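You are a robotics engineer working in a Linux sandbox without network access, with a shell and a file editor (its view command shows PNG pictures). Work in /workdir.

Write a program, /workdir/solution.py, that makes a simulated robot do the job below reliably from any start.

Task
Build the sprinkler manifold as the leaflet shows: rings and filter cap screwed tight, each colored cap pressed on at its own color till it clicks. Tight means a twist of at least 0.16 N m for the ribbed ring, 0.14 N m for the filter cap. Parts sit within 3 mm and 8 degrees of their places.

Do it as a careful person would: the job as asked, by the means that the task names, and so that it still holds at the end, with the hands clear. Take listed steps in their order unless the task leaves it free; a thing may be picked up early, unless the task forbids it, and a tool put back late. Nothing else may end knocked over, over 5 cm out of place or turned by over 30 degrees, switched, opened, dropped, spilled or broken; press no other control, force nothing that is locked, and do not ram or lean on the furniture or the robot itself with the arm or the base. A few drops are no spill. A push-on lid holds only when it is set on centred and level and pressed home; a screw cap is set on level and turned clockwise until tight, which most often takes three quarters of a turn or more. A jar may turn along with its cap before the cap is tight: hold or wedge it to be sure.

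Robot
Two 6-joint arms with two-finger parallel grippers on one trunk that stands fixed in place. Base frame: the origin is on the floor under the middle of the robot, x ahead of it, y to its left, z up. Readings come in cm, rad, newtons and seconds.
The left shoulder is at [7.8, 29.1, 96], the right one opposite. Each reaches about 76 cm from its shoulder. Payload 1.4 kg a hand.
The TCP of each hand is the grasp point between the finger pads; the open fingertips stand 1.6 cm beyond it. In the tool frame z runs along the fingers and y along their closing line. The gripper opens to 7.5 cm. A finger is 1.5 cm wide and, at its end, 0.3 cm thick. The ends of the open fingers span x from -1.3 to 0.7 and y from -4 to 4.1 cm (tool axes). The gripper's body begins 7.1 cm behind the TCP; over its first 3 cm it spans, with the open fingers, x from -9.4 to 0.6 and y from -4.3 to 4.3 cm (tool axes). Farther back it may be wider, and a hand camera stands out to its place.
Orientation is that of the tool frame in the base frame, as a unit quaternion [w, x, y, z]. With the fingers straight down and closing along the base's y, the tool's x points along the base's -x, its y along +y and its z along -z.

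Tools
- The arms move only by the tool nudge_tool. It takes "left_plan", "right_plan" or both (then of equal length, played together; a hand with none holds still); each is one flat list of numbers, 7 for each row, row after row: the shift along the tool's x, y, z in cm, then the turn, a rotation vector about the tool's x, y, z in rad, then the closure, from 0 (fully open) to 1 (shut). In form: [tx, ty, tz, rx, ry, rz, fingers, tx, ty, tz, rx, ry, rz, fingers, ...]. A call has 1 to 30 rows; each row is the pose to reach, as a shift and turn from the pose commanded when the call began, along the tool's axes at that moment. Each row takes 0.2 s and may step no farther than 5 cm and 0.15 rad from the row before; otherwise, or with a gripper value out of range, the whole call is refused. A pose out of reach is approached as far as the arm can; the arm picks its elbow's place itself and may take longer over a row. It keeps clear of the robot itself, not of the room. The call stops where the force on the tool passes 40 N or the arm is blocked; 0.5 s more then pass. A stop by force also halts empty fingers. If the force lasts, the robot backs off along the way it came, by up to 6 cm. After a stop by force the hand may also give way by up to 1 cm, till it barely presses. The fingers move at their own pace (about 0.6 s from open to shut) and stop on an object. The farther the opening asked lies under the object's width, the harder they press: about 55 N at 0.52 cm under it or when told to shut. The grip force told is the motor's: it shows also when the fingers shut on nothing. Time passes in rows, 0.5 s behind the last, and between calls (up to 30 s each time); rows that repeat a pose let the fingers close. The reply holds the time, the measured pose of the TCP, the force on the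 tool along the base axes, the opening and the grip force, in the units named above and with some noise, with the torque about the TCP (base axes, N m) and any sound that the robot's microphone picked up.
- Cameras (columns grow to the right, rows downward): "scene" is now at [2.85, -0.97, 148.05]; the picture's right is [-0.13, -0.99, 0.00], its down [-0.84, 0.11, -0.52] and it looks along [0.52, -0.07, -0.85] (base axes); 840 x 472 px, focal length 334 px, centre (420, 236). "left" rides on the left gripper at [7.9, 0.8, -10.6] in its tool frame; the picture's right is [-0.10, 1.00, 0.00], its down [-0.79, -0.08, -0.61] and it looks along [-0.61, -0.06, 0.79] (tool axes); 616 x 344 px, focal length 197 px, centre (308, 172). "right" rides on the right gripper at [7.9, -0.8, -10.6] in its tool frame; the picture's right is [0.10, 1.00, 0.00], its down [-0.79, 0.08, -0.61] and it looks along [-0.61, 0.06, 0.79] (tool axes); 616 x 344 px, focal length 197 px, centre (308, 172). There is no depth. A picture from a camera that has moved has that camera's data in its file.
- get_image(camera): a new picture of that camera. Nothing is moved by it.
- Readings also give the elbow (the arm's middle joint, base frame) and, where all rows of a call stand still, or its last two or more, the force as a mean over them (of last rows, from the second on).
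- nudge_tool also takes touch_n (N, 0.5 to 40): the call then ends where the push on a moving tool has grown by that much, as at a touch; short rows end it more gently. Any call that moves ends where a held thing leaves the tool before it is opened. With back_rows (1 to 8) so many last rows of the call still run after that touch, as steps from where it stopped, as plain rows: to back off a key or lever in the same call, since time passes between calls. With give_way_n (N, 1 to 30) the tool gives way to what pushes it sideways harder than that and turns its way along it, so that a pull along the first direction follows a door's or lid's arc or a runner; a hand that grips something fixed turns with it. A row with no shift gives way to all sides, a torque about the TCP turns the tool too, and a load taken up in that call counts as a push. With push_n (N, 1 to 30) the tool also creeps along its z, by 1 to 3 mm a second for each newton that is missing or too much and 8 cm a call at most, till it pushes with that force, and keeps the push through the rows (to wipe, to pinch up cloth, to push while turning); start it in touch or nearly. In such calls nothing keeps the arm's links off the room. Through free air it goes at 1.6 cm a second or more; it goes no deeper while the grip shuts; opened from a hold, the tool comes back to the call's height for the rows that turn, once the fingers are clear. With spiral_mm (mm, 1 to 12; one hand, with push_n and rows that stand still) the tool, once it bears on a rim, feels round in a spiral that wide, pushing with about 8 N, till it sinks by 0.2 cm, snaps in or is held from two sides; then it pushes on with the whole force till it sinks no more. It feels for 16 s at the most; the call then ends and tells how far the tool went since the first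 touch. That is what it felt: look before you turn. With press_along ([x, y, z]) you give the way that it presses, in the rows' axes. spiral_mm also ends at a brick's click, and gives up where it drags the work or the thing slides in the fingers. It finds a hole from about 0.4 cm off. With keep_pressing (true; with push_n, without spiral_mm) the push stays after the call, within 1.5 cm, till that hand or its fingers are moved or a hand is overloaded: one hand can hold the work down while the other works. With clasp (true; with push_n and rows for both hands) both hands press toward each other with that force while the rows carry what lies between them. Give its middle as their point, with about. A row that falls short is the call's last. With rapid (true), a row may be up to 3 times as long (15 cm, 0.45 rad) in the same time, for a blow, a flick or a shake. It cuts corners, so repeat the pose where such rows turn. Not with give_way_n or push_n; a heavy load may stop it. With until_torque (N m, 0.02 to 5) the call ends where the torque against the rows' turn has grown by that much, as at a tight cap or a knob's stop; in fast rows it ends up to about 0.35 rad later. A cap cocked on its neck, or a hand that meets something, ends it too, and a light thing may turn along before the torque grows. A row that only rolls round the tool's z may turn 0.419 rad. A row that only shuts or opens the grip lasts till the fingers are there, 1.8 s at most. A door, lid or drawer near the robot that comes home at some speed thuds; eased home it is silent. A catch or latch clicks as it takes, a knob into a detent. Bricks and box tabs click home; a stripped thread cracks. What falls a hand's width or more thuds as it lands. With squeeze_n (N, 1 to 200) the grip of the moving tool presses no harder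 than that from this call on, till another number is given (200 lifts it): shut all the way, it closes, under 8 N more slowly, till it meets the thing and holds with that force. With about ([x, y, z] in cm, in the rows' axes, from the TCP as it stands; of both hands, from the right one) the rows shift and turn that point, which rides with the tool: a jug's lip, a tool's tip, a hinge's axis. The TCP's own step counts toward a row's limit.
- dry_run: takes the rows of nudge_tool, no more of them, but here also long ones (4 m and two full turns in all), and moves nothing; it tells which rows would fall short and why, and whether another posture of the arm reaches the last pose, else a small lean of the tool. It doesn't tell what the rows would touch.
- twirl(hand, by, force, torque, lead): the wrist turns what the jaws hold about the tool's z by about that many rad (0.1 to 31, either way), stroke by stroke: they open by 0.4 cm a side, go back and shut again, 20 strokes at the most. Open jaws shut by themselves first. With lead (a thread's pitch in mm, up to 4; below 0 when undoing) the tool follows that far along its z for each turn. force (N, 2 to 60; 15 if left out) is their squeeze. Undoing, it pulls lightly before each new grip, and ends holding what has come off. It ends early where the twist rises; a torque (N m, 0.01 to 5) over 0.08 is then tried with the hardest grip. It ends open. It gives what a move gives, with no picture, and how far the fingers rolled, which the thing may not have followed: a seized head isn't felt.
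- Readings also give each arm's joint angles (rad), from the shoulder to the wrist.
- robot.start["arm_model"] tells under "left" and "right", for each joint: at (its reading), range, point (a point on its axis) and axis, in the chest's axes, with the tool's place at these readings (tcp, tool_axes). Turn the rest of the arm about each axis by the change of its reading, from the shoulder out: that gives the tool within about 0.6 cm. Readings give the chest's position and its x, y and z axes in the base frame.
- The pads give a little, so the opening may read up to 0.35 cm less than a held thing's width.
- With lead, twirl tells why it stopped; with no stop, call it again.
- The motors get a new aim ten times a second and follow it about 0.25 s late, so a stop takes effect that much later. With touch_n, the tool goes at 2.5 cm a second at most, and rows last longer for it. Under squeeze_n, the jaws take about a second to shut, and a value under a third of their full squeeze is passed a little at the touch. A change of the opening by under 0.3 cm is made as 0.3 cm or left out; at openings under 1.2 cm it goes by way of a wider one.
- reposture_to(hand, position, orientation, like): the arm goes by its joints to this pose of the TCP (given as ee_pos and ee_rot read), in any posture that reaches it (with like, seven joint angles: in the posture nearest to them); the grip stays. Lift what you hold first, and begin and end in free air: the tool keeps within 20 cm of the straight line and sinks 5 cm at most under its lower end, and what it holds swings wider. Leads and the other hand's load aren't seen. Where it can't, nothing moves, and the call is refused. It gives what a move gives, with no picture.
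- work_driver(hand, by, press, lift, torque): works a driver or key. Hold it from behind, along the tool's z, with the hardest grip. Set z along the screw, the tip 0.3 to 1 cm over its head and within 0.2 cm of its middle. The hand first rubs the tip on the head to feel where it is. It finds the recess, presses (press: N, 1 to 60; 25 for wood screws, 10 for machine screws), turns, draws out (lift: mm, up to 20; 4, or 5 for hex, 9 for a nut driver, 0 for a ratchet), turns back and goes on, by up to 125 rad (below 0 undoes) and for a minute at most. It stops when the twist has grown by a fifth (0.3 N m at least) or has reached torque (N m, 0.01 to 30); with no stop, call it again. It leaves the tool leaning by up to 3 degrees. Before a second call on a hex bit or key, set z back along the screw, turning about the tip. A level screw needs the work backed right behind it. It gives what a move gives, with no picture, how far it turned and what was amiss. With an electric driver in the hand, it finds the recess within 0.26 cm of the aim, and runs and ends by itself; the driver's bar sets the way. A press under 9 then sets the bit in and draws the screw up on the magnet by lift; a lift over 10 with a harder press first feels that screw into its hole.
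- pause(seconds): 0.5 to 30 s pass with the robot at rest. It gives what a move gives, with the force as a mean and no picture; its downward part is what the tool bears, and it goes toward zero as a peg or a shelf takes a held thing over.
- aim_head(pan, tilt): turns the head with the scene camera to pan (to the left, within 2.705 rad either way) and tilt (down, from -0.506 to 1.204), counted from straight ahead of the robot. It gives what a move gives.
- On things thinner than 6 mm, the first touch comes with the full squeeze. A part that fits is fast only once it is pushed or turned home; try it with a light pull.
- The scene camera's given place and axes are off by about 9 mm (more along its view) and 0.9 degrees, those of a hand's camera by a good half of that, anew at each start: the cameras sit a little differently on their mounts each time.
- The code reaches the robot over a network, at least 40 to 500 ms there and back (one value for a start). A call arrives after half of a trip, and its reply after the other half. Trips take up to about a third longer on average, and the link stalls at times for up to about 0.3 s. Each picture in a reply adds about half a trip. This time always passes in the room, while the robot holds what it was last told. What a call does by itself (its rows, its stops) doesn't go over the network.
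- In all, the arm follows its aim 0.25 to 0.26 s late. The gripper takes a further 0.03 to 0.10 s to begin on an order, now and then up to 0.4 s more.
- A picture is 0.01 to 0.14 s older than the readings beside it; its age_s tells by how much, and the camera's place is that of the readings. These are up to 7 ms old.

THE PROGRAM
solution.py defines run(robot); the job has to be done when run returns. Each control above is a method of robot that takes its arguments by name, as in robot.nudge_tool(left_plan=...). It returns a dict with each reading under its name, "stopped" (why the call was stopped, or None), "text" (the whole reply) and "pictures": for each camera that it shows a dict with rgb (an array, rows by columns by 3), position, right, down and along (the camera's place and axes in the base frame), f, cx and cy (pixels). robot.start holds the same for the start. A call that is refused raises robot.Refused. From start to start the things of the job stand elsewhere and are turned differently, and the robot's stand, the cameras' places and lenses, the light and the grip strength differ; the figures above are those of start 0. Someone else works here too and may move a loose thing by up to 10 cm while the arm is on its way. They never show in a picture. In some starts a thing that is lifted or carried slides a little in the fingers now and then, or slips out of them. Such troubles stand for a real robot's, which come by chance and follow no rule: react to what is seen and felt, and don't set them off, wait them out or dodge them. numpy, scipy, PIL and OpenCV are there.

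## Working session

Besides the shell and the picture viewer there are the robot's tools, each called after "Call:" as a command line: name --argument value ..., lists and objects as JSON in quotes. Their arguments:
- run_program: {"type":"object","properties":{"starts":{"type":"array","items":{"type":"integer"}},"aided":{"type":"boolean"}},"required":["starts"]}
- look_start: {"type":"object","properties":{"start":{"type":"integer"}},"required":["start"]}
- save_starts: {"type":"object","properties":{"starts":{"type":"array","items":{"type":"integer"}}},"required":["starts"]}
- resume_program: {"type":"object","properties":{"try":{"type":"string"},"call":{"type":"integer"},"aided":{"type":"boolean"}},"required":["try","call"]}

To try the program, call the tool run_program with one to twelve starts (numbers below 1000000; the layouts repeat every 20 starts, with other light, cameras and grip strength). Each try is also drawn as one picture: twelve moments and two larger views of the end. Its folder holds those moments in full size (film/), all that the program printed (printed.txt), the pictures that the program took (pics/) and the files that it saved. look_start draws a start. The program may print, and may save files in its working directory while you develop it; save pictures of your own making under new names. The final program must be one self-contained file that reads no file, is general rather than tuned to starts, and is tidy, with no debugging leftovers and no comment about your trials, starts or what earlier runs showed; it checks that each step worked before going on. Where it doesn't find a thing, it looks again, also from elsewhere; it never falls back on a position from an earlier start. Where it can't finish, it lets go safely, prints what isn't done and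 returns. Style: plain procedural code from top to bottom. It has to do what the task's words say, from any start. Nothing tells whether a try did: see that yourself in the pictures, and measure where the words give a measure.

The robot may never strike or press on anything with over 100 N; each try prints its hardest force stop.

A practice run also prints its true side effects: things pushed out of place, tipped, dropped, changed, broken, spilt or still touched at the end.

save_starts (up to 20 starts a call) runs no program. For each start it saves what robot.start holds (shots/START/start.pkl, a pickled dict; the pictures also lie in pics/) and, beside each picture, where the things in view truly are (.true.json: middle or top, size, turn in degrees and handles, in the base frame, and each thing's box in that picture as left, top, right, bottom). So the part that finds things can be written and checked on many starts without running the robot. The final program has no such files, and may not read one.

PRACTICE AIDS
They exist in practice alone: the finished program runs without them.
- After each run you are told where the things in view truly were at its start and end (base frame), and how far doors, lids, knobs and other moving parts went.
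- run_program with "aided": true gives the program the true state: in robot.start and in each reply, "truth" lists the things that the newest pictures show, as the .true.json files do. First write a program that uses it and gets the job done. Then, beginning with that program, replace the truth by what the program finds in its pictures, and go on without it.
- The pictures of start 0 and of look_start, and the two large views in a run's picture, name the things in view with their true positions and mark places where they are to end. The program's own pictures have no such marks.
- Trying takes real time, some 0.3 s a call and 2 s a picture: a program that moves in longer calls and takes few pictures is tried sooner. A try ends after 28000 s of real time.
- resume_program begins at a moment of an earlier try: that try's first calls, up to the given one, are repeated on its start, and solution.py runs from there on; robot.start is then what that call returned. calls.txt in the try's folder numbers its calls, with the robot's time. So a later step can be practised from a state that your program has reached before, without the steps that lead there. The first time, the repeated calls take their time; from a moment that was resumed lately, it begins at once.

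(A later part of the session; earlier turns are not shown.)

```bash
cd /workdir; cat src/25_parts.py src/30_arm.py
```

```text
# ---------------------------------------------------------------- finding the loose parts

TABLE_X, TABLE_Y, CELL = np.arange(-38, 42, 0.25), np.arange(-70, 80, 0.25), 0.25
RADIUS = {kind: max(t[2] for t in shape) for kind, shape in SHAPES.items()}
HEIGHT = {kind: shape[-1][1] for kind, shape in SHAPES.items()}


def sample(image, pixels):
    return cv2.remap(image, (pixels - 0.5).astype(np.float32), None, cv2.INTER_LINEAR, borderMode=cv2.BORDER_REPLICATE)


def mask_hulls(view, clouds, width):
    hidden = np.zeros_like(view.hidden)
    for corners in clouds:
        corners = np.linspace(corners, corners[::-1], 12).reshape(-1, 3)
        corners = corners[(corners - view.C) @ view.R[:, 2] > 1]
        if len(corners):
            cv2.fillConvexPoly(hidden, cv2.convexHull(project(view, corners).astype(np.int32)), 1)
    return SimpleNamespace(**{**vars(view), "hidden": view.hidden | cv2.dilate(hidden, np.ones((width, width)))})


def mask_tubes(view, tubes, width=3):
    return mask_hulls(view, [np.vstack([rim(t[:3], t[3:6], t[7]), rim(t[:3] + t[3:6] * t[6], t[3:6], t[7])]) for t in tubes], width)


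def table_mask(view, tubes):
    """The view with the plate and these tubes masked out as well."""
    return mask_tubes(mask_hulls(view, [grid(*BOARD_BOXES[0, :6].reshape(2, 3).T)], 3), tubes, 5)


def rim(centre, axis, radius, count=12):
    e1 = unit(cross(axis, np.array([0.6, 0.7, 0.1])))
    angles = np.arange(count)[:, None] * 2 * np.pi / count
    return centre + radius * (e1 * np.cos(angles) + cross(axis, e1) * np.sin(angles))


def wood_like(rgb, wood):
    light, warmth, green = np.moveaxis(tones(rgb) - tones(wood), -1, 0)
    return (light > -0.7) & (np.abs(warmth + np.clip(light, -0.25, 0.1)) < 0.3) & (np.abs(green) < 0.22)


def contrast(rgb, blur):
    """How a picture, scaled to the usual colour of the wood, differs from the wood."""
    blurred = cv2.GaussianBlur(rgb.astype(np.float32), (0, 0), blur)
    return (tones(blurred + 30) - tones(np.float32(WOOD) + 30)) * np.float32([0.7, 1, 1])


def survey_table(view):
    """The table from above: the places that differ from the wood around, its colour, and the bare cells."""
    cells = grid(TABLE_X, TABLE_Y, [0.7]).reshape(len(TABLE_X), -1, 3)
    pixels = project(view, cells)
    seen = in_sight(view, pixels) & ((cells - view.C) @ view.R[:, 2] > 3)
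    seen &= np.linalg.norm(cells - view.C, axis=-1) < 3.8 * view.C[2]
    top = sample(view.rgb, pixels)
    warm = seen & (top[..., 0] > top[..., 1]) & (top[..., 1] > 1.18 * top[..., 2]) & (top[..., 1] > 90)
    wood = np.median(top[warm], axis=0) if warm.any() else np.float32(WOOD)
    bare = seen & wood_like(top, wood)
    around = cv2.GaussianBlur(np.dstack([top, seen + top[..., 0] * 0]) * bare[..., None], (0, 0), 12)
    on_table = seen & (around[..., 3] > 0.45 * cv2.GaussianBlur(np.float32(seen), (0, 0), 12))
    scaled = np.where(seen[..., None], top * WOOD * around[..., 3:] / (around[..., :3] + 0.01), WOOD)
    odd = cv2.GaussianBlur(np.linalg.norm(contrast(scaled, 1.5), axis=-1) * seen, (0, 0), 2)
    peaks = (odd == cv2.dilate(odd, np.ones((11, 11)))) & (odd > 0.1) & on_table
    return cells[peaks] * [1, 1, 0], wood, bare


def match_kinds(view, spot, wood, kinds):
    """For each kind: where near the spot it fits the picture best, what that explains, and how well."""
    sight = unit(spot + 1.2 * UP - view.C)
    across = unit(cross(sight, UP))
    steps = np.arange(-32, 33) * 0.22
    window = spot + 1.2 * UP + steps[:, None, None] * cross(across, sight) + steps[:, None] * across
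    pixels = project(view, window)
    shown, rgb = in_sight(view, pixels, 1), sample(view.rgb, pixels)
    woody = shown & wood_like(rgb, wood)
    woody[:10] = woody[-10:] = woody[:, :10] = woody[:, -10:] = False
    if woody.sum() < 250:
        return []
    wood = np.median(rgb[woody], axis=0)
    woody = shown & wood_like(rgb, wood)
    seen = contrast(np.where(shown[..., None], rgb, wood) * WOOD / wood, 1.0) * shown[..., None]
    blur = np.hypot(1.0, 0.6 / np.linalg.norm(pixels[32, 33] - pixels[32, 32]))
    directions, found = unit(window[12:-12, 12:-12].reshape(-1, 3) - view.C), []
    for kind in kinds:
        distance, expected = cast(view.C, directions, part_tubes(kind, spot), NO_BOXES)
        expected = contrast(expected.reshape(41, 41, 3), blur)
        energy = (expected ** 2).sum(-1)
        in_view = cv2.matchTemplate(np.float32(shown), energy, cv2.TM_CCORR) + 1e-3
        agreement = cv2.matchTemplate(seen, expected, cv2.TM_CCORR)
        strength = np.clip(agreement / in_view, 0.7, 1.4)
        near, wider = (cv2.dilate(np.uint8(distance < 1e3).reshape(41, 41), np.ones((k, k))) > 0 for k in (5, 9))
        covers_spot = near[32:7:-1, 32:7:-1]
        gain = np.where(covers_spot & (in_view > 0.45 * energy.sum()), 2 * strength * agreement - strength ** 2 * in_view, -1)
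        i, j = np.unravel_index(gain.argmax(), gain.shape)
        there = np.s_[i:i + 41, j:j + 41]
        ray = window[i + 20, j + 20] - view.C
        found.append(SimpleNamespace(
            kind=kind, at=(view.C + ray * (1.2 - view.C[2]) / ray[2]) * [1, 1, 0], gain=gain[i, j],
            share=gain[i, j] / ((seen[there][near] ** 2).sum() + 0.5), strength=agreement[i, j] / in_view[i, j],
            alone=woody[there][wider & ~near].sum() / (shown[there][wider & ~near].sum() + 1), whole=in_view[i, j] / energy.sum()))
    return found


def detect(view, tubes, near=np.zeros(3), within=1e3):
    """The loose parts that this view shows on the table; the plainest are masked out first."""
    view, found = table_mask(view, tubes), []
    for least in (0.75, 0.45):
        spots, wood, _ = survey_table(view)
        matches = [match for spot in spots if np.linalg.norm(spot - near) < within
                   for match in match_kinds(view, spot, wood, SHAPES)
                   if match.share > least and match.alone > 0.5 and 0.5 < match.strength < 2]
        for match in sorted(matches, key=lambda m: -m.gain * m.share):
            apart = all(np.linalg.norm(match.at - other.at) > RADIUS[match.kind] + RADIUS[other.kind] - 0.4 for other in found)
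            if apart and in_sight(view, project(view, match.at + UP * HEIGHT[match.kind] * 0.8), 0):
                found.append(match)
                view = mask_tubes(view, part_tubes(match.kind, match.at))
    return sorted(found, key=lambda m: -m.share * m.whole)


def locate(view, tubes, kind, near):
    """Where a part of this kind, last seen near this place, stands in the view; None if it is not there."""
    view = table_mask(view, tubes)
    spots, wood, _ = survey_table(view)
    spots = [near] + [spot for spot in spots if np.linalg.norm(spot - near) < 3.5]
    matches = [match for spot in spots for match in match_kinds(view, spot, wood, [kind])
               if match.share > 0.3 and 0.4 < match.strength < 3]
    return max(matches, key=lambda match: match.share).at if matches else None


# ---------------------------------------------------------------- the arms

SIDES = {"left": 1, "right": -1}
ARM_LINKS = np.array([(0, 26.4), (-6, 24.5), (0, 7.4)])
WRIST_TO_TCP = np.array([4.4, 0, 16.62])
FINGERS_DOWN = np.diag([-1.0, 1, -1])
JOINT_LOW = np.array([-2.0, -1.4, 0.42, -1.45, -1.4, -1.95])
JOINT_HIGH = np.array([2.0, 1.95, 2.9, 1.45, 1.4, 1.95])
# How far the true arm may differ from its readings: its base, its joints, its hand.
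ERROR_SIZES = np.r_[1.5, 1.5, 1.5, 0.012, 0.012, 0.03, [0.05] * 6, [0.25] * 3, [0.01] * 3]


def forward(q):
    """The tool's pose in the arm's own frame."""
    pitch = np.cumsum(q[..., 1:4], -1)
    out = 2 + np.cos(pitch) @ ARM_LINKS[:, 0] + np.sin(pitch) @ ARM_LINKS[:, 1]
    up = np.cos(pitch) @ ARM_LINKS[:, 1] - np.sin(pitch) @ ARM_LINKS[:, 0]
    rotation = spin(UP, q[..., 0]) @ spin(Y_AXIS, pitch[..., 2]) @ spin(X_AXIS, q[..., 4]) @ spin(UP, q[..., 5])
    return pose_of(np.stack([out * np.cos(q[..., 0]), out * np.sin(q[..., 0]), up], -1) + rotation @ WRIST_TO_TCP, rotation)


def inverse(pose):
    """The joint angles for a pose; out of reach, those of the stretched arm."""
    wrist = pose[..., :3, 3] - pose[..., :3, :3] @ WRIST_TO_TCP
    swing = np.arctan2(wrist[..., 1], wrist[..., 0])
    m = spin(UP, -swing) @ pose[..., :3, :3]
    pitch = np.arctan2(m[..., 0, 2], m[..., 2, 2]) % (2 * np.pi)
    upper, fore, last = np.linalg.norm(ARM_LINKS, axis=1)
    out, up = np.hypot(wrist[..., 0], wrist[..., 1]) - 2 - last * np.sin(pitch), wrist[..., 2] - last * np.cos(pitch)
    bend = np.arccos(np.clip((out ** 2 + up ** 2 - upper ** 2 - fore ** 2) / (2 * upper * fore), -1, 1))
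    shoulder = np.arctan2(out, up) - np.arctan2(fore * np.sin(bend), upper + fore * np.cos(bend))
    elbow = bend - np.arctan2(*ARM_LINKS[1])
    return np.stack([swing, shoulder, elbow, pitch - shoulder - elbow, -np.arcsin(np.clip(m[..., 1, 2], -1, 1)),
                     np.arctan2(m[..., 1, 0], m[..., 1, 1])], -1)


def tool_pose(arm, q, errors=None):
    """Where the tool truly is at these readings."""
    e = arm.errors if errors is None else errors
    return moved(arm.base @ motion_pose(e[:6]) @ forward(q + e[6:12]) @ motion_pose(e[12:]), arm.trim)


def joints_for(arm, pose):
    """The readings at which the tool truly has this pose."""
    e = arm.errors
    return inverse(inv(arm.base @ motion_pose(e[:6])) @ moved(pose, -arm.trim) @ inv(motion_pose(e[12:]))) - e[6:12]


def true_joints(arm, pose):
    origin = arm.base.copy()
    origin[:3, 3] += (tool_pose(arm, arm.first_q) - arm.base @ forward(arm.first_q))[:3, 3]
    return inverse(inv(origin) @ pose)


def body_room(arm, q):
    """How far the wrist and the camera are from the robot's own body."""
    wrist, camera = np.moveaxis(placed(arm.origin @ forward(q), np.array([-WRIST_TO_TCP, arm.mount[:3, 3]])), -2, 0)
    return np.min([wrist[..., 0] - 24.2 + np.maximum(wrist[..., 2] - 103, 0) + 3 * np.maximum(np.abs(wrist[..., 1]) - 42, 0),
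                   camera[..., 0] - 19 + 3 * np.maximum(camera[..., 2] - 85, 0) + 3 * np.maximum(np.abs(camera[..., 1]) - 45, 0),
                   np.linalg.norm((camera - arm.origin[:3, 3])[..., :2], axis=-1) - 10], axis=0)


def joint_room(arm, pose):
    """The least angle that a joint has left at this pose; below zero, the arm cannot stand so."""
    q = np.array([joints_for(arm, pose), true_joints(arm, pose)])
    return np.minimum(np.minimum(q - JOINT_LOW, JOINT_HIGH - q).min((0, -1)), body_room(arm, q[0]) / 12)


def here(arm):
    return tool_pose(arm, arm.q)


def aimed(arm):
    return tool_pose(arm, arm.aim)


def distance_from(arm, position):
    return np.linalg.norm((position - arm.base[:3, 3])[..., :2], axis=-1)


def facing(arm, position, tilt, yaw=0.0, roll=0.0):
    """The tool at this place, its fingers tilted away from the arm's base (and by yaw to the left)."""
    away = np.asarray(position, float) - arm.base[:3, 3]
    bearing = np.arctan2(away[..., 1], away[..., 0]) + yaw
    return pose_of(position, spin(UP, bearing) @ spin(-Y_AXIS, tilt) @ FINGERS_DOWN @ spin(UP, roll))


def read_pose(reading, name):
    rotation = Rotation.from_quat(np.roll(reading[name + "_ee_rot"], -1)).as_matrix()
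    return pose_of(reading[name + "_ee_pos"], rotation)


def make_arm(name, start, room):
    origin, view = pose_of([6, 30 * SIDES[name], 96]), make_view(start["pictures"][name])
    mount = inv(read_pose(start, name)) @ pose_of(view.C, view.R)
    arm = SimpleNamespace(name=name, origin=origin, base=room @ origin, given_mount=mount, mount=mount,
                          errors=np.zeros(len(ERROR_SIZES)), trim=np.zeros(6), sightings=[], closure=0.0, held=None,
                          aim_known=False)
    take_reading(arm, start)
    arm.first_q = arm.aim = arm.q
    return arm


def take_reading(arm, reading):
    arm.q = inverse(inv(arm.origin) @ read_pose(reading, arm.name))
    arm.opening, arm.joint_readings = reading[arm.name + "_opening"], list(reading[arm.name + "_joint angles"])
    arm.force = np.array(reading.get(arm.name + "_mean force", reading[arm.name + "_ft_force"]))
    arm.moment = np.array(reading[arm.name + "_moment"])


def send(job, arm, joints, hold=2, **options):
    """Plays rows of joint angles, with the arm's closure; the last is held a little."""
    rows = motion_between(np.eye(4), inv(forward(arm.aim)) @ forward(np.array(list(joints) + [joints[-1]] * hold)))
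    plan = np.c_[rows, np.full(len(rows), arm.closure)]
    reply = job.robot.nudge_tool(**{arm.name + "_plan": plan.ravel().tolist()}, **options)
    take_reading(arm, reply)
    job.sounds += reply["text"].partition("heard:")[2].split()
    fell_short = "out of reach" in reply["text"] and np.linalg.norm((forward(arm.q) - forward(joints[-1]))[:3, 3]) > 0.4
    arm.aim = arm.q if reply["stopped"] or fell_short else joints[-1]
    arm.aim_known &= not reply["stopped"] and "out of reach" not in reply["text"]
    job.event(reply, fell_short)
    if "push_n" in options and not reply["stopped"]:
        renew_aim(job, arm)
    return reply


def renew_aim(job, arm):
    """Commands the present pose outright, since a stop or a steady push leaves the commanded one unknown."""
    pose, arm.aim, arm.aim_known = arm.origin @ forward(arm.q), arm.q, False
    with suppress(job.robot.Refused):
        take_reading(arm, job.robot.reposture_to(hand=arm.name, position=pose[:3, 3].tolist(), like=arm.joint_readings,
                                                 orientation=np.roll(Rotation.from_matrix(pose[:3, :3]).as_quat(), 1).tolist()))
        arm.aim_known = True
    job.say("renew", arm.aim_known, (forward(arm.q) - forward(arm.aim))[:3, 3])


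def rows_along(arm, joints, step):
    """Of a dense path of joint angles, rows that are short enough for the robot to follow."""
    poses = tool_pose(arm, joints)
    motions = motion_between(poses[:-1], poses[1:])
    sizes = np.max([np.linalg.norm(motions[:, :3], axis=1) / step, np.linalg.norm(motions[:, 3:], axis=1) / 0.11,
                    np.abs(np.diff(joints, axis=0)).max(1) / 0.16,
                    np.abs(np.diff(true_joints(arm, poses) - joints, axis=0)).max(1) / 0.02], axis=0)
    along = np.r_[0, np.cumsum(sizes + 1e-6)]
    return np.array([np.interp(np.linspace(0, along[-1], int(along[-1]) + 2)[1:], along, q) for q in joints.T]).T


def play(job, arm, joints, step=3.5, **options):
    rows = rows_along(arm, joints, step)
    for chunk in np.array_split(rows, len(rows) // 27 + 1):
        reply = send(job, arm, chunk, **options)
        if reply["stopped"]:
            break
    return reply


def straight(arm, a, b):
    return joints_for(arm, moved(a, np.linspace(0, motion_between(a, b), 12)))


def move(job, arm, pose, step=1.0, **options):
    return play(job, arm, straight(arm, aimed(arm), pose), step, **options)


def set_jaws(job, arm, opening, **options):
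    arm.closure = float(np.clip(1 - opening / FULL_OPENING, 0, 1))
    return send(job, arm, [arm.aim], **options)


# ---------------------------------------------------------------- the hand cameras

def finger_corners(opening, side):
    z, low, high, thickness = FINGER.T
    return np.array([np.c_[x, side * (opening / 2 + 0.05 + y), z] for x in (low, high) for y in (0 * z, thickness)])


def take_picture(job, arm):
    """A new picture of the hand's camera, in the tool's frame."""
    reply = job.robot.get_image(camera=arm.name)
    job.sounds += reply["text"].partition("heard:")[2].split()
    view = make_view(reply["pictures"][arm.name])
    arm.q = inverse(inv(arm.origin) @ pose_of(view.C, view.R) @ inv(arm.given_mount))
    view.C, view.R = arm.mount[:3, 3], arm.mount[:3, :3]
    return view


def fit_mount(arm, view):
    """Finds where the camera truly sits from the outline of the fingers."""
    points, tangents = [], []
    for side in (-1, 1):
        inner, _, flat, outer = finger_corners(arm.opening, side)
        corners = np.vstack([outer[3::-1], flat[0], inner[:3]])
        for a, b, count in zip(corners, corners[1:], (12, 8, 3, 1, 3, 4, 8)):
            points += list(a + (b - a) * (np.arange(count)[:, None] + 0.5) / count)
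            tangents += [side * unit(b - a)] * count
    points, tangents, pivot = np.array(points), np.array(tangents), view.C

    def find_edges(motion):
        shifted = pivot + motion[:3] + (points - pivot) @ turn(motion[3:]).T
        return shifted, normals_of(view, shifted, tangents), np.tile([-100.0, -90, -70], (len(points), 1))

    fit = fit_motion(view, find_edges, pivot, spread(0.4, 0.006), (10, 7, 5, 3, 2, 2))
    other = carried(view, fit.motion, pivot)
    return pose_of(other.C, other.R), fit


def placed_view(arm, view):
    """The picture as placed by the arm's calibration, with the hand masked out."""
    hidden, camera = view.hidden.copy(), here(arm) @ arm.mount
    view.C, view.R = arm.mount[:3, 3], arm.mount[:3, :3]
    for corners in (finger_corners(arm.opening, -1), finger_corners(arm.opening, 1), grid([-9.4, 0.9], [-5, 5], [-6.3, -9])):
        cv2.fillConvexPoly(hidden, cv2.convexHull(project(view, corners.reshape(-1, 3)).astype(np.int32)), 1)
    return SimpleNamespace(**{**vars(view), "C": camera[:3, 3], "R": camera[:3, :3], "hidden": cv2.dilate(hidden, np.ones((5, 5)))})


def hand_view(job, arm):
    return placed_view(arm, take_picture(job, arm))


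def calibrate(arm):
    """Fits the arm's errors to all the poses at which its camera has seen the board."""
    q, cameras, weights = map(np.array, zip(*arm.sightings))
    seen, arm.trim = cameras @ inv(arm.mount), np.zeros(6)

    def misses(errors):
        return np.r_[(weights @ motion_between(seen, tool_pose(arm, q, errors))[..., None]).ravel(), errors / ERROR_SIZES]

    arm.errors = least_squares(misses, arm.errors, x_scale=ERROR_SIZES, loss="soft_l1", f_scale=2, max_nfev=6).x


def sight_board(job, arm, view, learn=True):
    """Fits the view to the board and corrects the arm's calibration by it; tells whether it fitted."""
    pivot, tubes = here(arm)[:3, 3], board_tubes(job)
    if len(arm.sightings) < 3:
        for size, count, blur in ((0.03, 3 if arm.sightings else 6, 4.0), (0.01, 3, 2.0)):
            steps = np.arange(-count, count + 1) * size
            turns = grid(steps, steps, steps)
            coarse_fit(view, np.c_[view.C - turn(turns) @ view.C, turns], blur)
        fit = fit_camera(view, tubes, pivot, spread(2.0, 0.06), (8, 6, 4, 3, 2))
    else:
        fit = fit_camera(view, tubes, pivot, spread(0.4, 0.015), (8, 5, 3, 2))
    if fit.count < 80 or fit.share < 0.45:
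        return False
    if learn:
        covariance = 4 * inv(fit.information + spread(5, 0.2)) + inv(spread(0.06, 0.003))
        arm.sightings.append((arm.q, pose_of(view.C, view.R), np.linalg.cholesky(inv(covariance)).T))
        calibrate(arm)
    arm.trim = np.zeros(6)
    arm.trim = motion_between(here(arm), pose_of(view.C, view.R) @ inv(arm.mount))
    return True
```

```bash
cd /workdir; cat src/40_space.py; sed -n 1,200p src/50_handle.py
```

```text
# ---------------------------------------------------------------- moving without touching anything

TRAVEL_HEIGHT = 12.0


def board_tubes(job):
    return np.vstack([BOARD_TUBES] + [part_tubes(part.kind, part.at) for part in job.built])


def obstacles(job, spare=None):
    """All that stands on the table, as tubes."""
    loose = [post(*part.at[:2], 0, HEIGHT[part.kind] + 0.2, RADIUS[part.kind] + 0.3, 0, WOOD)
             for part in job.loose if part is not spare]
    return np.vstack([board_tubes(job)] + loose + job.walls)


def room_at(job, spots, spare=None):
    """How far these places on the table are from the plate and from the loose parts."""
    room = np.linalg.norm(np.maximum(np.abs(spots) - BOARD_BOXES[0, 3:6], 0), axis=-1)
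    for part in job.loose:
        if part is not spare:
            room = np.minimum(room, np.linalg.norm(spots - part.at, axis=-1) - RADIUS[part.kind])
    return room


def hand_balls(arm, opening):
    """The hand as balls in the tool's frame (x, y, z, radius), with a margin that grows away from the tips."""
    z = np.array([1.6, 1.0, 0.35, -0.4, -1.2, -2.1, -3, -4, -5, -6.3])
    low, high, thickness = (np.interp(-z, -FINGER[:, 0], FINGER[:, k]) for k in (1, 2, 3))
    fingers = [np.c_[low + (high - low) * u, side * (opening / 2 + 0.05 + v * thickness), z, 0.15 - 0.07 * z]
               for u, v, side in grid([0, 0.5, 1], [0, 1], [-1, 1])]
    camera = np.c_[placed(arm.mount, grid([-0.6, 0.6], [-0.6, 0.6], [-0.9, -2.1])), np.full(8, 0.95)]
    body = [grid([-8, -4.4, -0.8], [-3.2, 0, 3.2], [-8.4], [2.2]), grid([-8.6, -7, -5.4], np.linspace(-3.4, 3.4, 5), [-6.3], [1.4]),
            [-4.4, 0, -12, 4.0], grid([-4.4], [0], [-17, -21, -25], [5.5])]
    return np.vstack(fingers + body + [camera, np.linspace([-1.6, 0, -13.8, 1.1], camera.mean(0), 8)])


def clearance(poses, balls, tubes):
    """For each pose of the tool, the least gap between its balls and the table, the plate or a tube."""
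    points, radii = placed(poses, balls[:, :3]).astype(np.float32), balls[:, 3]
    plate = np.linalg.norm(np.maximum(np.abs(points) - BOARD_BOXES[0, 3:6], 0), axis=-1)
    gaps = np.minimum(points[..., 2], plate)
    low, high = points.min((0, 1)) - 6, points.max((0, 1)) + 6
    for t in tubes.astype(np.float32):
        ends = np.array([t[:3], t[:3] + t[3:6] * t[6]])
        if (ends.max(0) + t[7] > low).all() and (ends.min(0) - t[7] < high).all():
            offset = points - t[:3]
            along = offset @ t[3:6]
            across = np.sqrt(np.maximum(np.einsum("ijk,ijk->ij", offset, offset) - along ** 2, 0))
            beside = np.maximum(across - t[7], t[8] - across if t[8] else 0)
            gaps = np.minimum(gaps, np.hypot(np.maximum(beside, 0), np.maximum(np.abs(along - t[6] / 2) - t[6] / 2, 0)))
    return (gaps - radii).min(-1)


def raised(pose, height):
    return moved(pose, np.multiply.outer(height, [0, 0, 1.0, 0, 0, 0]))


def drawn_in(arm, pose, least=0.0):
    """The pose, drawn towards the middle of the arm's range by at least this much and till it is well in reach."""
    towards = unit((arm.base - pose)[:3, 3] * [1, 1, 0]) * np.sign(distance_from(arm, pose[:3, 3]) - 42)
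    poses = moved(pose, np.multiply.outer(least + np.arange(0, 12, 0.5), np.r_[towards, 0, 0, 0]))
    room = joint_room(arm, poses)
    return poses[np.argmax(room >= min(0.1, room.max() - 0.02))]


def travel(job, arm, goal):
    """Takes the tool up, across above all things, and down to the goal."""
    balls, start = hand_balls(arm, FULL_OPENING), aimed(arm)
    if arm.held:
        balls = np.vstack([balls, [*arm.held.pose[:3, 3], RADIUS[arm.held.kind]]])
    ends = [raised(pose, max(TRAVEL_HEIGHT - (placed(pose, balls[:, :3])[:, 2] - balls[:, 3]).min(), 0)) for pose in (start, goal)]
    routes = []
    for pull, lift in grid([0, 6, 12], [0, 4]):
        a, b = (drawn_in(arm, raised(end, lift), pull * (distance_from(arm, end[:3, 3]) > 45)) for end in ends)
        across = np.linspace(joints_for(arm, a), joints_for(arm, b), 24)
        routes.append((clearance(tool_pose(arm, across), balls, obstacles(job)).min(), across, a, b))
        if routes[-1][0] > 1.5:
            break
    _, across, a, b = max(routes, key=lambda route: route[0])
    up, down = drawn_in(arm, ends[0]), drawn_in(arm, ends[1])
    path = [straight(arm, start, up), straight(arm, up, a), across, straight(arm, b, down), straight(arm, down, goal)]
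    reply = play(job, arm, np.vstack(path))
    arm.trim = np.zeros(6)
    if not arm.aim_known:
        renew_aim(job, arm)
    return reply


def parking_pose(arm):
    position, bearing = ([10, 18, 4], 1.0) if arm.name == "left" else ([6, -24, 4], -1.3)
    return pose_of(position, spin(UP, bearing) @ FINGERS_DOWN)


def park(job, arm):
    """Takes the arm to the side, out of the other arm's way and out of the head's view."""
    goal = parking_pose(arm)
    if np.linalg.norm((forward(arm.q) - goal)[:3, 3]) > 3:
        travel(job, arm, tool_pose(arm, inverse(goal)))


# ---------------------------------------------------------------- taking a part

# How high above a part's foot the fingertips take it, its radius there, and the squeeze.
GRIPS = {"screen": (4.3, 1.25, 30), "diaphragm": (0.55, 0.59, 55), "spring": (0.55, 0.85, 45), "bonnet": (1.1, 1.53, 55),
         "filter cap": (1.0, 2.26, 45), "ring": (0.35, 2.75, 45), "coil": (1.3, 1.33, 55),
         **{name + " cap": (0.35, 0.94, 50) for name in ZONE_COLOURS}}
PAD = np.array([0, 0, 1.05])
TILTS, YAWS = np.arange(-0.2, 1.11, 0.05), np.arange(-1.5, 1.51, 0.1)


def grip_poses(arm, kind, foot):
    """All the ways to hold a part that stands at foot, by tilt and yaw."""
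    tilt, yaw = grid(TILTS, YAWS).T
    poses = facing(arm, foot + np.outer(GRIPS[kind][0] + 0.55 * np.cos(tilt) + 0.69 * np.abs(np.sin(tilt)), UP), tilt, yaw)
    return poses @ pose_of(-PAD)


def merits(arm, poses, opening, tubes):
    """How good these poses are to work in; those out of reach or too close to things get minus infinity."""
    room = np.minimum(joint_room(arm, poses), joint_room(arm, raised(poses, 2)))
    gap = np.full(len(poses), -1.0)
    if (room > 0).any():
        gap[room > 0] = clearance(poses[room > 0], hand_balls(arm, opening), tubes)
    away = unit((poses[:, :3, 3] - arm.base[:3, 3]) * [1, 1, 0])
    merit = 3 * np.minimum(room, 0.15) + np.minimum(room, 0.45) + 2 * np.minimum(gap, 0.3)
    return np.where(gap > 0, merit - 0.5 * np.arccos(-poses[:, 2, 2].clip(-1, 1)) - 0.3 * (poses[:, :3, 1] * away).sum(1) ** 2, -np.inf)


def jaw_width(kind):
    return min(2 * GRIPS[kind][1] + 1.7, FULL_OPENING)


def grip_merits(job, arm, part):
    """All the grips on a loose part, and their merits; it counts against a grip if the board hides the part from the camera."""
    poses, middle = grip_poses(arm, part.kind, part.at), part.at + 0.5 * UP
    merit = merits(arm, poses, jaw_width(part.kind), obstacles(job, part))
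    for height, cost in ((0, 0.1), (2, 0.2), (5, 1.0)):
        merit -= cost * (cast(middle, unit(raised(poses @ arm.mount, height)[:, :3, 3] - middle), board_tubes(job), BOARD_BOXES)[0] < 1e3)
    return poses, merit


def choose_grip(job, arm, part, goal):
    """The best grip that serves both where the part stands and at its goal, and its merit."""
    poses, merit = grip_merits(job, arm, part)
    there = merits(arm, grip_poses(arm, part.kind, goal), 2 * GRIPS[part.kind][1] + 0.6, obstacles(job, part))
    merit += there.reshape(len(TILTS), -1).max(1).repeat(len(YAWS))
    return poses[merit.argmax()], merit.max()


def silhouettes(view, around):
    """The picture with all made black that is finely striped, or greyer than the wood around this point."""
    shades, box = tones(view.rgb), np.ones((5, 5))
    wood = np.median(sample(shades, project(view, rim(around, UP, 1.8, 40))[None])[0], axis=0)
    stripes = cv2.morphologyEx(shades[..., 0], cv2.MORPH_CLOSE, box) - cv2.morphologyEx(shades[..., 0], cv2.MORPH_OPEN, box)
    odd = np.clip(np.maximum(stripes / 0.25, (wood[1] - shades[..., 1]) / 0.35) - 0.3, 0, 1)
    odd = cv2.GaussianBlur(cv2.morphologyEx(odd.astype(np.float32), cv2.MORPH_CLOSE, np.ones((3, 3))), (0, 0), 0.7)
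    return SimpleNamespace(**{**vars(view), "rgb": (1 - odd[..., None]) * np.float32(WOOD)})


def part_edges(view, kind, pose, around, outlined):
    """The edges by which a part is measured: those between its colours, or its mere outline."""
    foot, axis = pose[:3, 3], pose[:3, 2]
    own = np.array([tube(foot, axis, HEIGHT[kind], RADIUS[kind], 0, (1, 1, 1))]) if outlined else part_tubes(kind, foot, axis)
    points, normals, steps = clear_edges(view, *outline(view, own, NO_BOXES, 1.5), np.vstack([own, around]), BOARD_BOXES, False)
    keep = np.linalg.norm(steps, axis=1) > (280 if outlined else 0)
    return points[keep], normals[keep], steps[keep]


def fit_part(job, view, kind, pose, prior, reaches):
    """Fits a part, expected with its foot and axis at pose, to the picture; a spring over the table by its outline."""
    around, pivot = board_tubes(job), pose[:3, 3] + pose[:3, 2] * HEIGHT[kind] / 2
    outlined = kind == "spring" and pivot[2] < CUP_FLOOR
    view = silhouettes(view, pose[:3, 3]) if outlined else view

    def shifted(motion):
        return pose_of(pivot + motion[:3], turn(motion[3:])) @ pose_of(-pivot) @ pose

    fit = fit_motion(view, lambda motion: part_edges(view, kind, shifted(motion), around, outlined), pivot, prior, reaches)
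    fit.pose = shifted(fit.motion)
    return fit


def settle(job, arm, pose, tolerance, tries=4):
    """Moves to the pose, and aims off against what the joints' friction leaves."""
    aim = pose
    for _ in range(tries):
        stopped = move(job, arm, aim)["stopped"]
        miss = (here(arm) - pose)[:3, 3]
        if stopped or np.linalg.norm(miss * [1, 1, 0.3]) < tolerance:
            break
        aim = pose_of(-np.clip(0.5 * miss + 0.3 * (pose - aim)[:3, 3], -0.25, 0.25)) @ pose


def downward(arm):
    return (-here(arm)[2, :3]).tolist()


def lower(job, arm, depth, force=4):
    """Goes down in short steps by this much, or till the tool bears on something; tells whether it does."""
    start = aimed(arm)
    for down in np.linspace(0, depth, int(depth / 0.22) + 2)[1:]:
        if move(job, arm, raised(start, -down))["stopped"] or arm.force[2] > force:
            return True
    return False


def held_foot(arm):
    return here(arm) @ arm.held.pose


def measure_held(job, arm, view):
    """Fits the held part to the picture; it can slide and turn only in the plane of the pads."""
    tool, foot = here(arm)[:3, :3], held_foot(arm)
    sight = unit(foot[:3, 3] - view.C)
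    prior = np.zeros((6, 6))
    prior[:3, :3] = np.eye(3) / 0.4 ** 2 + np.outer(sight, sight) * (RADIUS[arm.held.kind] < 1) / 0.15 ** 2
    prior[3:, 3:] = tool @ np.diag(np.array([0.01, 0.03, 0.01]) ** -2) @ tool.T
    fit = fit_part(job, view, arm.held.kind, foot, prior, (7, 5, 3, 2, 2))
    job.note("held", arm, view, arm.held.kind, fit)
    if fit.share > 0.4:
        arm.held.pose = inv(here(arm)) @ fit.pose
    return fit.share > 0.4


def holds(arm):
    return abs(arm.opening - 2 * GRIPS[arm.held.kind][1] + 0.1) < 0.35


def pick(job, arm, part, grip):
    """Takes the part from the table with this grip and lifts it; tells whether it is in the hand."""
    kind, grip = part.kind, pose_of(-part.at) @ grip
    arm.closure = 1 - jaw_width(kind) / FULL_OPENING
    travel(job, arm, drawn_in(arm, raised(pose_of(part.at) @ grip, 6)))
    view = look_at_board(job, arm)
    found = locate(view, board_tubes(job), kind, part.at)
    if found is None or np.linalg.norm(found - part.at) > 2.5:
        return False
    part.at = found
    for height in (2, 0, 0, 0, None):
        fit = fit_part(job, view, kind, pose_of(part.at), spread((0.4, 0.4, 0.02), 0.002), (7, 4, 3, 2, 2))
        job.note("table", arm, view, kind, fit)
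        if fit.share > 0.22:
            part.at = fit.pose[:3, 3] * [1, 1, 0]
        elif fit.expected > 30:
            return False
        miss = np.linalg.norm((here(arm) - pose_of(part.at) @ grip)[:3, 3])
        if miss < 0.17 or height is None:
            break
        settle(job, arm, raised(pose_of(part.at) @ grip, height), 0.08)
        view = look_at_board(job, arm)
    if miss > 0.45:
        return False
    arm.held = SimpleNamespace(kind=kind, pose=inv(here(arm)) @ pose_of(part.at))
    arm.held.pose[1, 3] = 0
    set_jaws(job, arm, 0, squeeze_n=GRIPS[kind][2], hold=4)
    if not holds(arm):
        let_go(job, arm, 0.8)
        return False
    job.loose = [other for other in job.loose if other is not part]
    move(job, arm, raised(here(arm), 2))
    measure_held(job, arm, hand_view(job, arm))
    return holds(arm)


def plan_rake(job, arm, part):
    """The best way to draw a far part into reach: its merit, the pose with a shut fingertip over an edge, and the pull."""
    away, tubes = unit((part.at - arm.base[:3, 3]) * [1, 1, 0]), obstacles(job, part)
    _, top, radius, hole, _ = [piece for piece in SHAPES[part.kind] if piece[2] > 0.5][-1]
    tilt, roll = grid(np.arange(0.7, 1.16, 0.05), [-np.pi / 2, np.pi / 2]).T
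    tips = np.tile(part.at + (0.6 + (-hole if hole > 1.2 else radius)) * away + top * UP, (len(tilt), 1))
    poses, plans = facing(arm, tips, tilt, 0.0, roll) @ pose_of([0, 0, -FINGER[0, 0]]), [(-np.inf, None, None)]
    for angle in (0, -0.5, 0.5):
        merit = merits(arm, poses, 0, tubes) - tilt - abs(angle) / 2
        for length in range(1, 10):
            pull = -length * spin(UP, angle) @ away
            merit = np.minimum(merit, merits(arm, pose_of(pull) @ poses, 0, tubes) - tilt)
            if merit.max() == -np.inf or room_at(job, part.at + pull, part) < RADIUS[part.kind] + 0.5:
                break
            grip = merits(arm, grip_poses(arm, part.kind, part.at + 0.75 * pull), jaw_width(part.kind), tubes).max()
            plans.append((merit.max() + np.clip(grip, -1, 1) + 0.1 * min(length, 4) - 0.01 * length, poses[merit.argmax()], pull))
    return max(plans, key=lambda plan: plan[0])


def rake(job, arm, part, pose, pull):
    """Draws the part over the table under a fingertip; tells whether it was where expected."""
    arm.closure, pose = 1.0, pose_of(-part.at) @ pose
    travel(job, arm, drawn_in(arm, raised(pose_of(part.at) @ pose, 4), 3))
    for height in (1.5, 0.6):
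        found = locate(look_at_board(job, arm), board_tubes(job), part.kind, part.at)
        job.say("rake", found, here(arm)[:3, 3])
        if found is None or np.linalg.norm(found - part.at) > 2.5:
            return False
        part.at = found
        settle(job, arm, raised(pose_of(part.at) @ pose, height), 0.15, 2)
    stroke = pose_of(np.outer(np.r_[np.zeros(8), np.linspace(0, 1, 16)], pull)) @ aimed(arm)
    send(job, arm, joints_for(arm, stroke), push_n=1, press_along=downward(arm))
    job.say("raked", here(arm)[:3, 3], stroke[0, :3, 3], arm.force)
    move(job, arm, raised(aimed(arm), 5))
    part.at = part.at + pull
    return True
```

```bash
cd /workdir; sed -n 201,400p src/50_handle.py
```

```text
# ---------------------------------------------------------------- putting a part in its place

def carrying_poses(arm, foot):
    """The tool's poses, all around, at which the held part stands upright at foot."""
    axis = arm.held.pose[:3, 2]
    level = pose_of(arm.held.pose[:3, 3], np.array([unit(cross(Y_AXIS, axis)), unit(cross(axis, cross(Y_AXIS, axis))), axis]).T)
    return pose_of(foot, spin(UP, np.arange(0, 2 * np.pi, 0.05))) @ inv(level)


def carrying_pose(arm, foot):
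    """Of those poses, the one nearest to the present one."""
    now = held_foot(arm)
    upright = turn(cross(now[:3, 2], UP)) @ now[:3, :3]
    return pose_of(foot, upright) @ inv(arm.held.pose)


def carry(job, arm, foot, height):
    """Brings the held part to this height above foot, from the best side."""
    poses = carrying_poses(arm, foot)
    merit = merits(arm, poses, arm.opening + 0.6, obstacles(job))
    travel(job, arm, raised(poses[merit.argmax() if merit.max() > -np.inf else joint_room(arm, poses).argmax()], height))


def let_go(job, arm, gap=0.5, rise=3):
    arm.closure = 1 - min(arm.opening + 2 * gap, FULL_OPENING) / FULL_OPENING
    send(job, arm, [arm.aim, arm.aim, arm.q], hold=2)
    move(job, arm, raised(here(arm), rise))
    arm.held = None


def set_down(job, arm, spot):
    """Stands the held part on the table; tells whether it got there."""
    carry(job, arm, spot, 1.5)
    arrived = arm.opening > 0.5
    if arrived:
        measure_held(job, arm, hand_view(job, arm))
        move(job, arm, carrying_pose(arm, spot + 0.4 * UP))
        lower(job, arm, 1.5, 3)
        job.note("down", arm)
        job.loose.insert(0, SimpleNamespace(kind=arm.held.kind, at=held_foot(arm)[:3, 3] * [1, 1, 0]))
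    let_go(job, arm)
    return arrived


def look_at_board(job, arm, learn=False):
    """Corrects the arm's place by a picture of the board; gives the picture as then placed."""
    picture = take_picture(job, arm)
    view = placed_view(arm, picture)
    if arm.held:
        view = mask_tubes(view, part_tubes(arm.held.kind, *held_foot(arm)[:3, [3, 2]].T), 7)
    sight_board(job, arm, view, learn)
    return placed_view(arm, picture)


def hover(job, arm, step, height):
    """Brings the held part over its place, with its foot at this height; tells whether it is still held."""
    carry(job, arm, step.at, step.clear - step.at[2] + 1.2)
    view = look_at_board(job, arm, learn=True)
    if not holds(arm) or (step.kind != "spring" and not measure_held(job, arm, view)):
        return False
    if step.clear > step.entry:
        settle(job, arm, carrying_pose(arm, np.r_[step.at[:2], step.clear + 0.4]), 0.1, 2)
    settle(job, arm, carrying_pose(arm, np.r_[step.at[:2], height]), 0.04, 2)
    look_at_board(job, arm)
    settle(job, arm, carrying_pose(arm, np.r_[step.at[:2], height]), 0.04)
    return holds(arm)


def insert(job, arm, step):
    """Lowers the held part into its place, feeling round for the way when it bears early; tells whether it is in."""
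    if not hover(job, arm, step, step.entry + 0.25):
        return False
    inside = min((step.at[2] + step.entry) / 2 + 0.05, step.at[2] + 0.8)
    for width in (4, 5, 6):
        job.note("above", arm, at=step.at)
        if lower(job, arm, 0.85, 5) and held_foot(arm)[2, 3] > inside:
            send(job, arm, [arm.aim], push_n=6, spiral_mm=width, press_along=downward(arm))
        elif held_foot(arm)[2, 3] > step.at[2] + 1.2:
            move(job, arm, raised(aimed(arm), step.at[2] + 0.5 - held_foot(arm)[2, 3]), step=0.5, touch_n=14)
        if arm.force[2] < 5:
            lower(job, arm, max(held_foot(arm)[2, 3] - step.at[2], 0) + 0.7, 5)
        view = look_at_board(job, arm)
        job.note("seen", arm, view, step.kind, at=step.at)
        if not holds(arm) or held_foot(arm)[2, 3] < inside:
            return holds(arm)
        move(job, arm, raised(here(arm), max(step.entry - held_foot(arm)[2, 3], 0) + 0.8))
        renew_aim(job, arm)
        view = look_at_board(job, arm)
        if step.kind != "spring":
            measure_held(job, arm, view)
        settle(job, arm, carrying_pose(arm, np.r_[step.at[:2], step.entry + 0.25]), 0.04)
    return False


def put_in(job, arm, step):
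    if not insert(job, arm, step):
        return False
    let_go(job, arm, 0.25)
    return True


# ---------------------------------------------------------------- screwing and pressing

TIGHT, SCREWING_SQUEEZE, HARDEST_PRESS = 0.33, 22, 34


def stroke_range(job, arm, kind, foot):
    """The longest run of grips, at one tilt, round a part on the board; from its anticlockwise end on."""
    poses = grip_poses(arm, kind, foot)
    good = (merits(arm, poses, 2 * GRIPS[kind][1] + 1.2, obstacles(job)) > -np.inf) & (joint_room(arm, poses) > 0.08)
    poses, good = poses.reshape(len(TILTS), len(YAWS), 4, 4)[:, ::-1], good.reshape(len(TILTS), -1)[:, ::-1]
    runs = [(k, run[row[run]]) for k, row in enumerate(good) for run in np.split(np.arange(len(row)), np.flatnonzero(~row))]
    k, run = max(runs, key=lambda r: min(len(r[1]), 21) - 20 * abs(TILTS[r[0]]) - 100 * (len(r[1]) < 6))
    spare = max(len(run) - 21, 0) // 2
    return poses[k, run[spare:len(run) - spare]]


def turned(pose, centre, angles):
    """The pose, turned about the upright line through centre."""
    return pose_of(centre, spin(UP, angles)) @ pose_of(-centre) @ pose


def screw_on(job, arm, step):
    """Sets the held part on its thread and turns it clockwise, in strokes, until it is tight; tells whether it is."""
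    if not hover(job, arm, step, step.entry + 0.5):
        return False
    lower(job, arm, 2)
    job.note("landed", arm, look_at_board(job, arm), step.kind, at=step.at)
    first = turned(aimed(arm), held_foot(arm)[:3, 3], np.linspace(0, -0.6, 13))
    count = max(np.argmin(np.r_[merits(arm, first, arm.opening, obstacles(job)) > -np.inf, False]), 2)
    play(job, arm, joints_for(arm, first[:count]))
    job.note("started", arm, at=step.at)
    arm.held, total, width = None, 0.05 * count, 2 * GRIPS[step.kind][1] + 1.0
    set_jaws(job, arm, width, hold=3)
    poses = stroke_range(job, arm, step.kind, np.r_[step.at[:2], step.entry])
    at, twist = len(poses) // 2, 0
    travel(job, arm, raised(poses[at], 0.5))
    look_at_board(job, arm)
    while total < 25 and twist < TIGHT:
        stroke = raised(poses, -min(THREAD_LEAD * total / (2 * np.pi), step.entry - step.at[2]))
        play(job, arm, np.vstack([arm.aim, joints_for(arm, stroke[at::-1])]))
        set_jaws(job, arm, 0, squeeze_n=SCREWING_SQUEEZE, hold=4)
        before = arm.moment[2]
        play(job, arm, joints_for(arm, raised(stroke, -np.linspace(0.03, 0.12, len(stroke)))), until_torque=TIGHT)
        at, twist = np.abs(motion_between(stroke, aimed(arm))[:, 5]).argmin(), arm.moment[2]
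        total += 0.1 * at + 0.05
        if at < len(stroke) - 2:
            send(job, arm, joints_for(arm, turned(aimed(arm), step.at, np.array([-0.035, -0.07]))))
            twist = max(twist, arm.moment[2])
        job.say("stroke", round(total, 1), at, len(stroke), round(before, 2), round(twist, 2), arm.opening, arm.force.round())
        set_jaws(job, arm, width, hold=3)
    move(job, arm, raised(aimed(arm), 3))
    return twist >= TIGHT


def clicked(job):
    return any(sound.startswith(("snap", "click")) for sound in job.sounds)


def press(job, arm, hardest):
    """Bears down harder and harder until there is a click."""
    for _ in range(16):
        if clicked(job) or arm.force[2] > hardest or move(job, arm, raised(aimed(arm), -0.15))["stopped"]:
            break
        job.say("press", here(arm)[:3, 3], arm.force.round(), job.sounds)
    move(job, arm, here(arm))


def press_on(job, arm, step):
    """Sets the held cap on its stem and presses it home, at last with shut fingertips; tells whether it clicked."""
    job.sounds = []
    if not insert(job, arm, step):
        return False
    press(job, arm, 22)
    let_go(job, arm)
    if not clicked(job):
        set_jaws(job, arm, 0, hold=4)
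        over = pose_of(step.at + (HEIGHT[step.kind] + 0.7) * UP, here(arm)[:3, :3]) @ pose_of([0, 0, -FINGER[0, 0]])
        look_at_board(job, arm)
        settle(job, arm, over, 0.08)
        press(job, arm, HARDEST_PRESS)
        move(job, arm, raised(here(arm), 3))
    return clicked(job)
```

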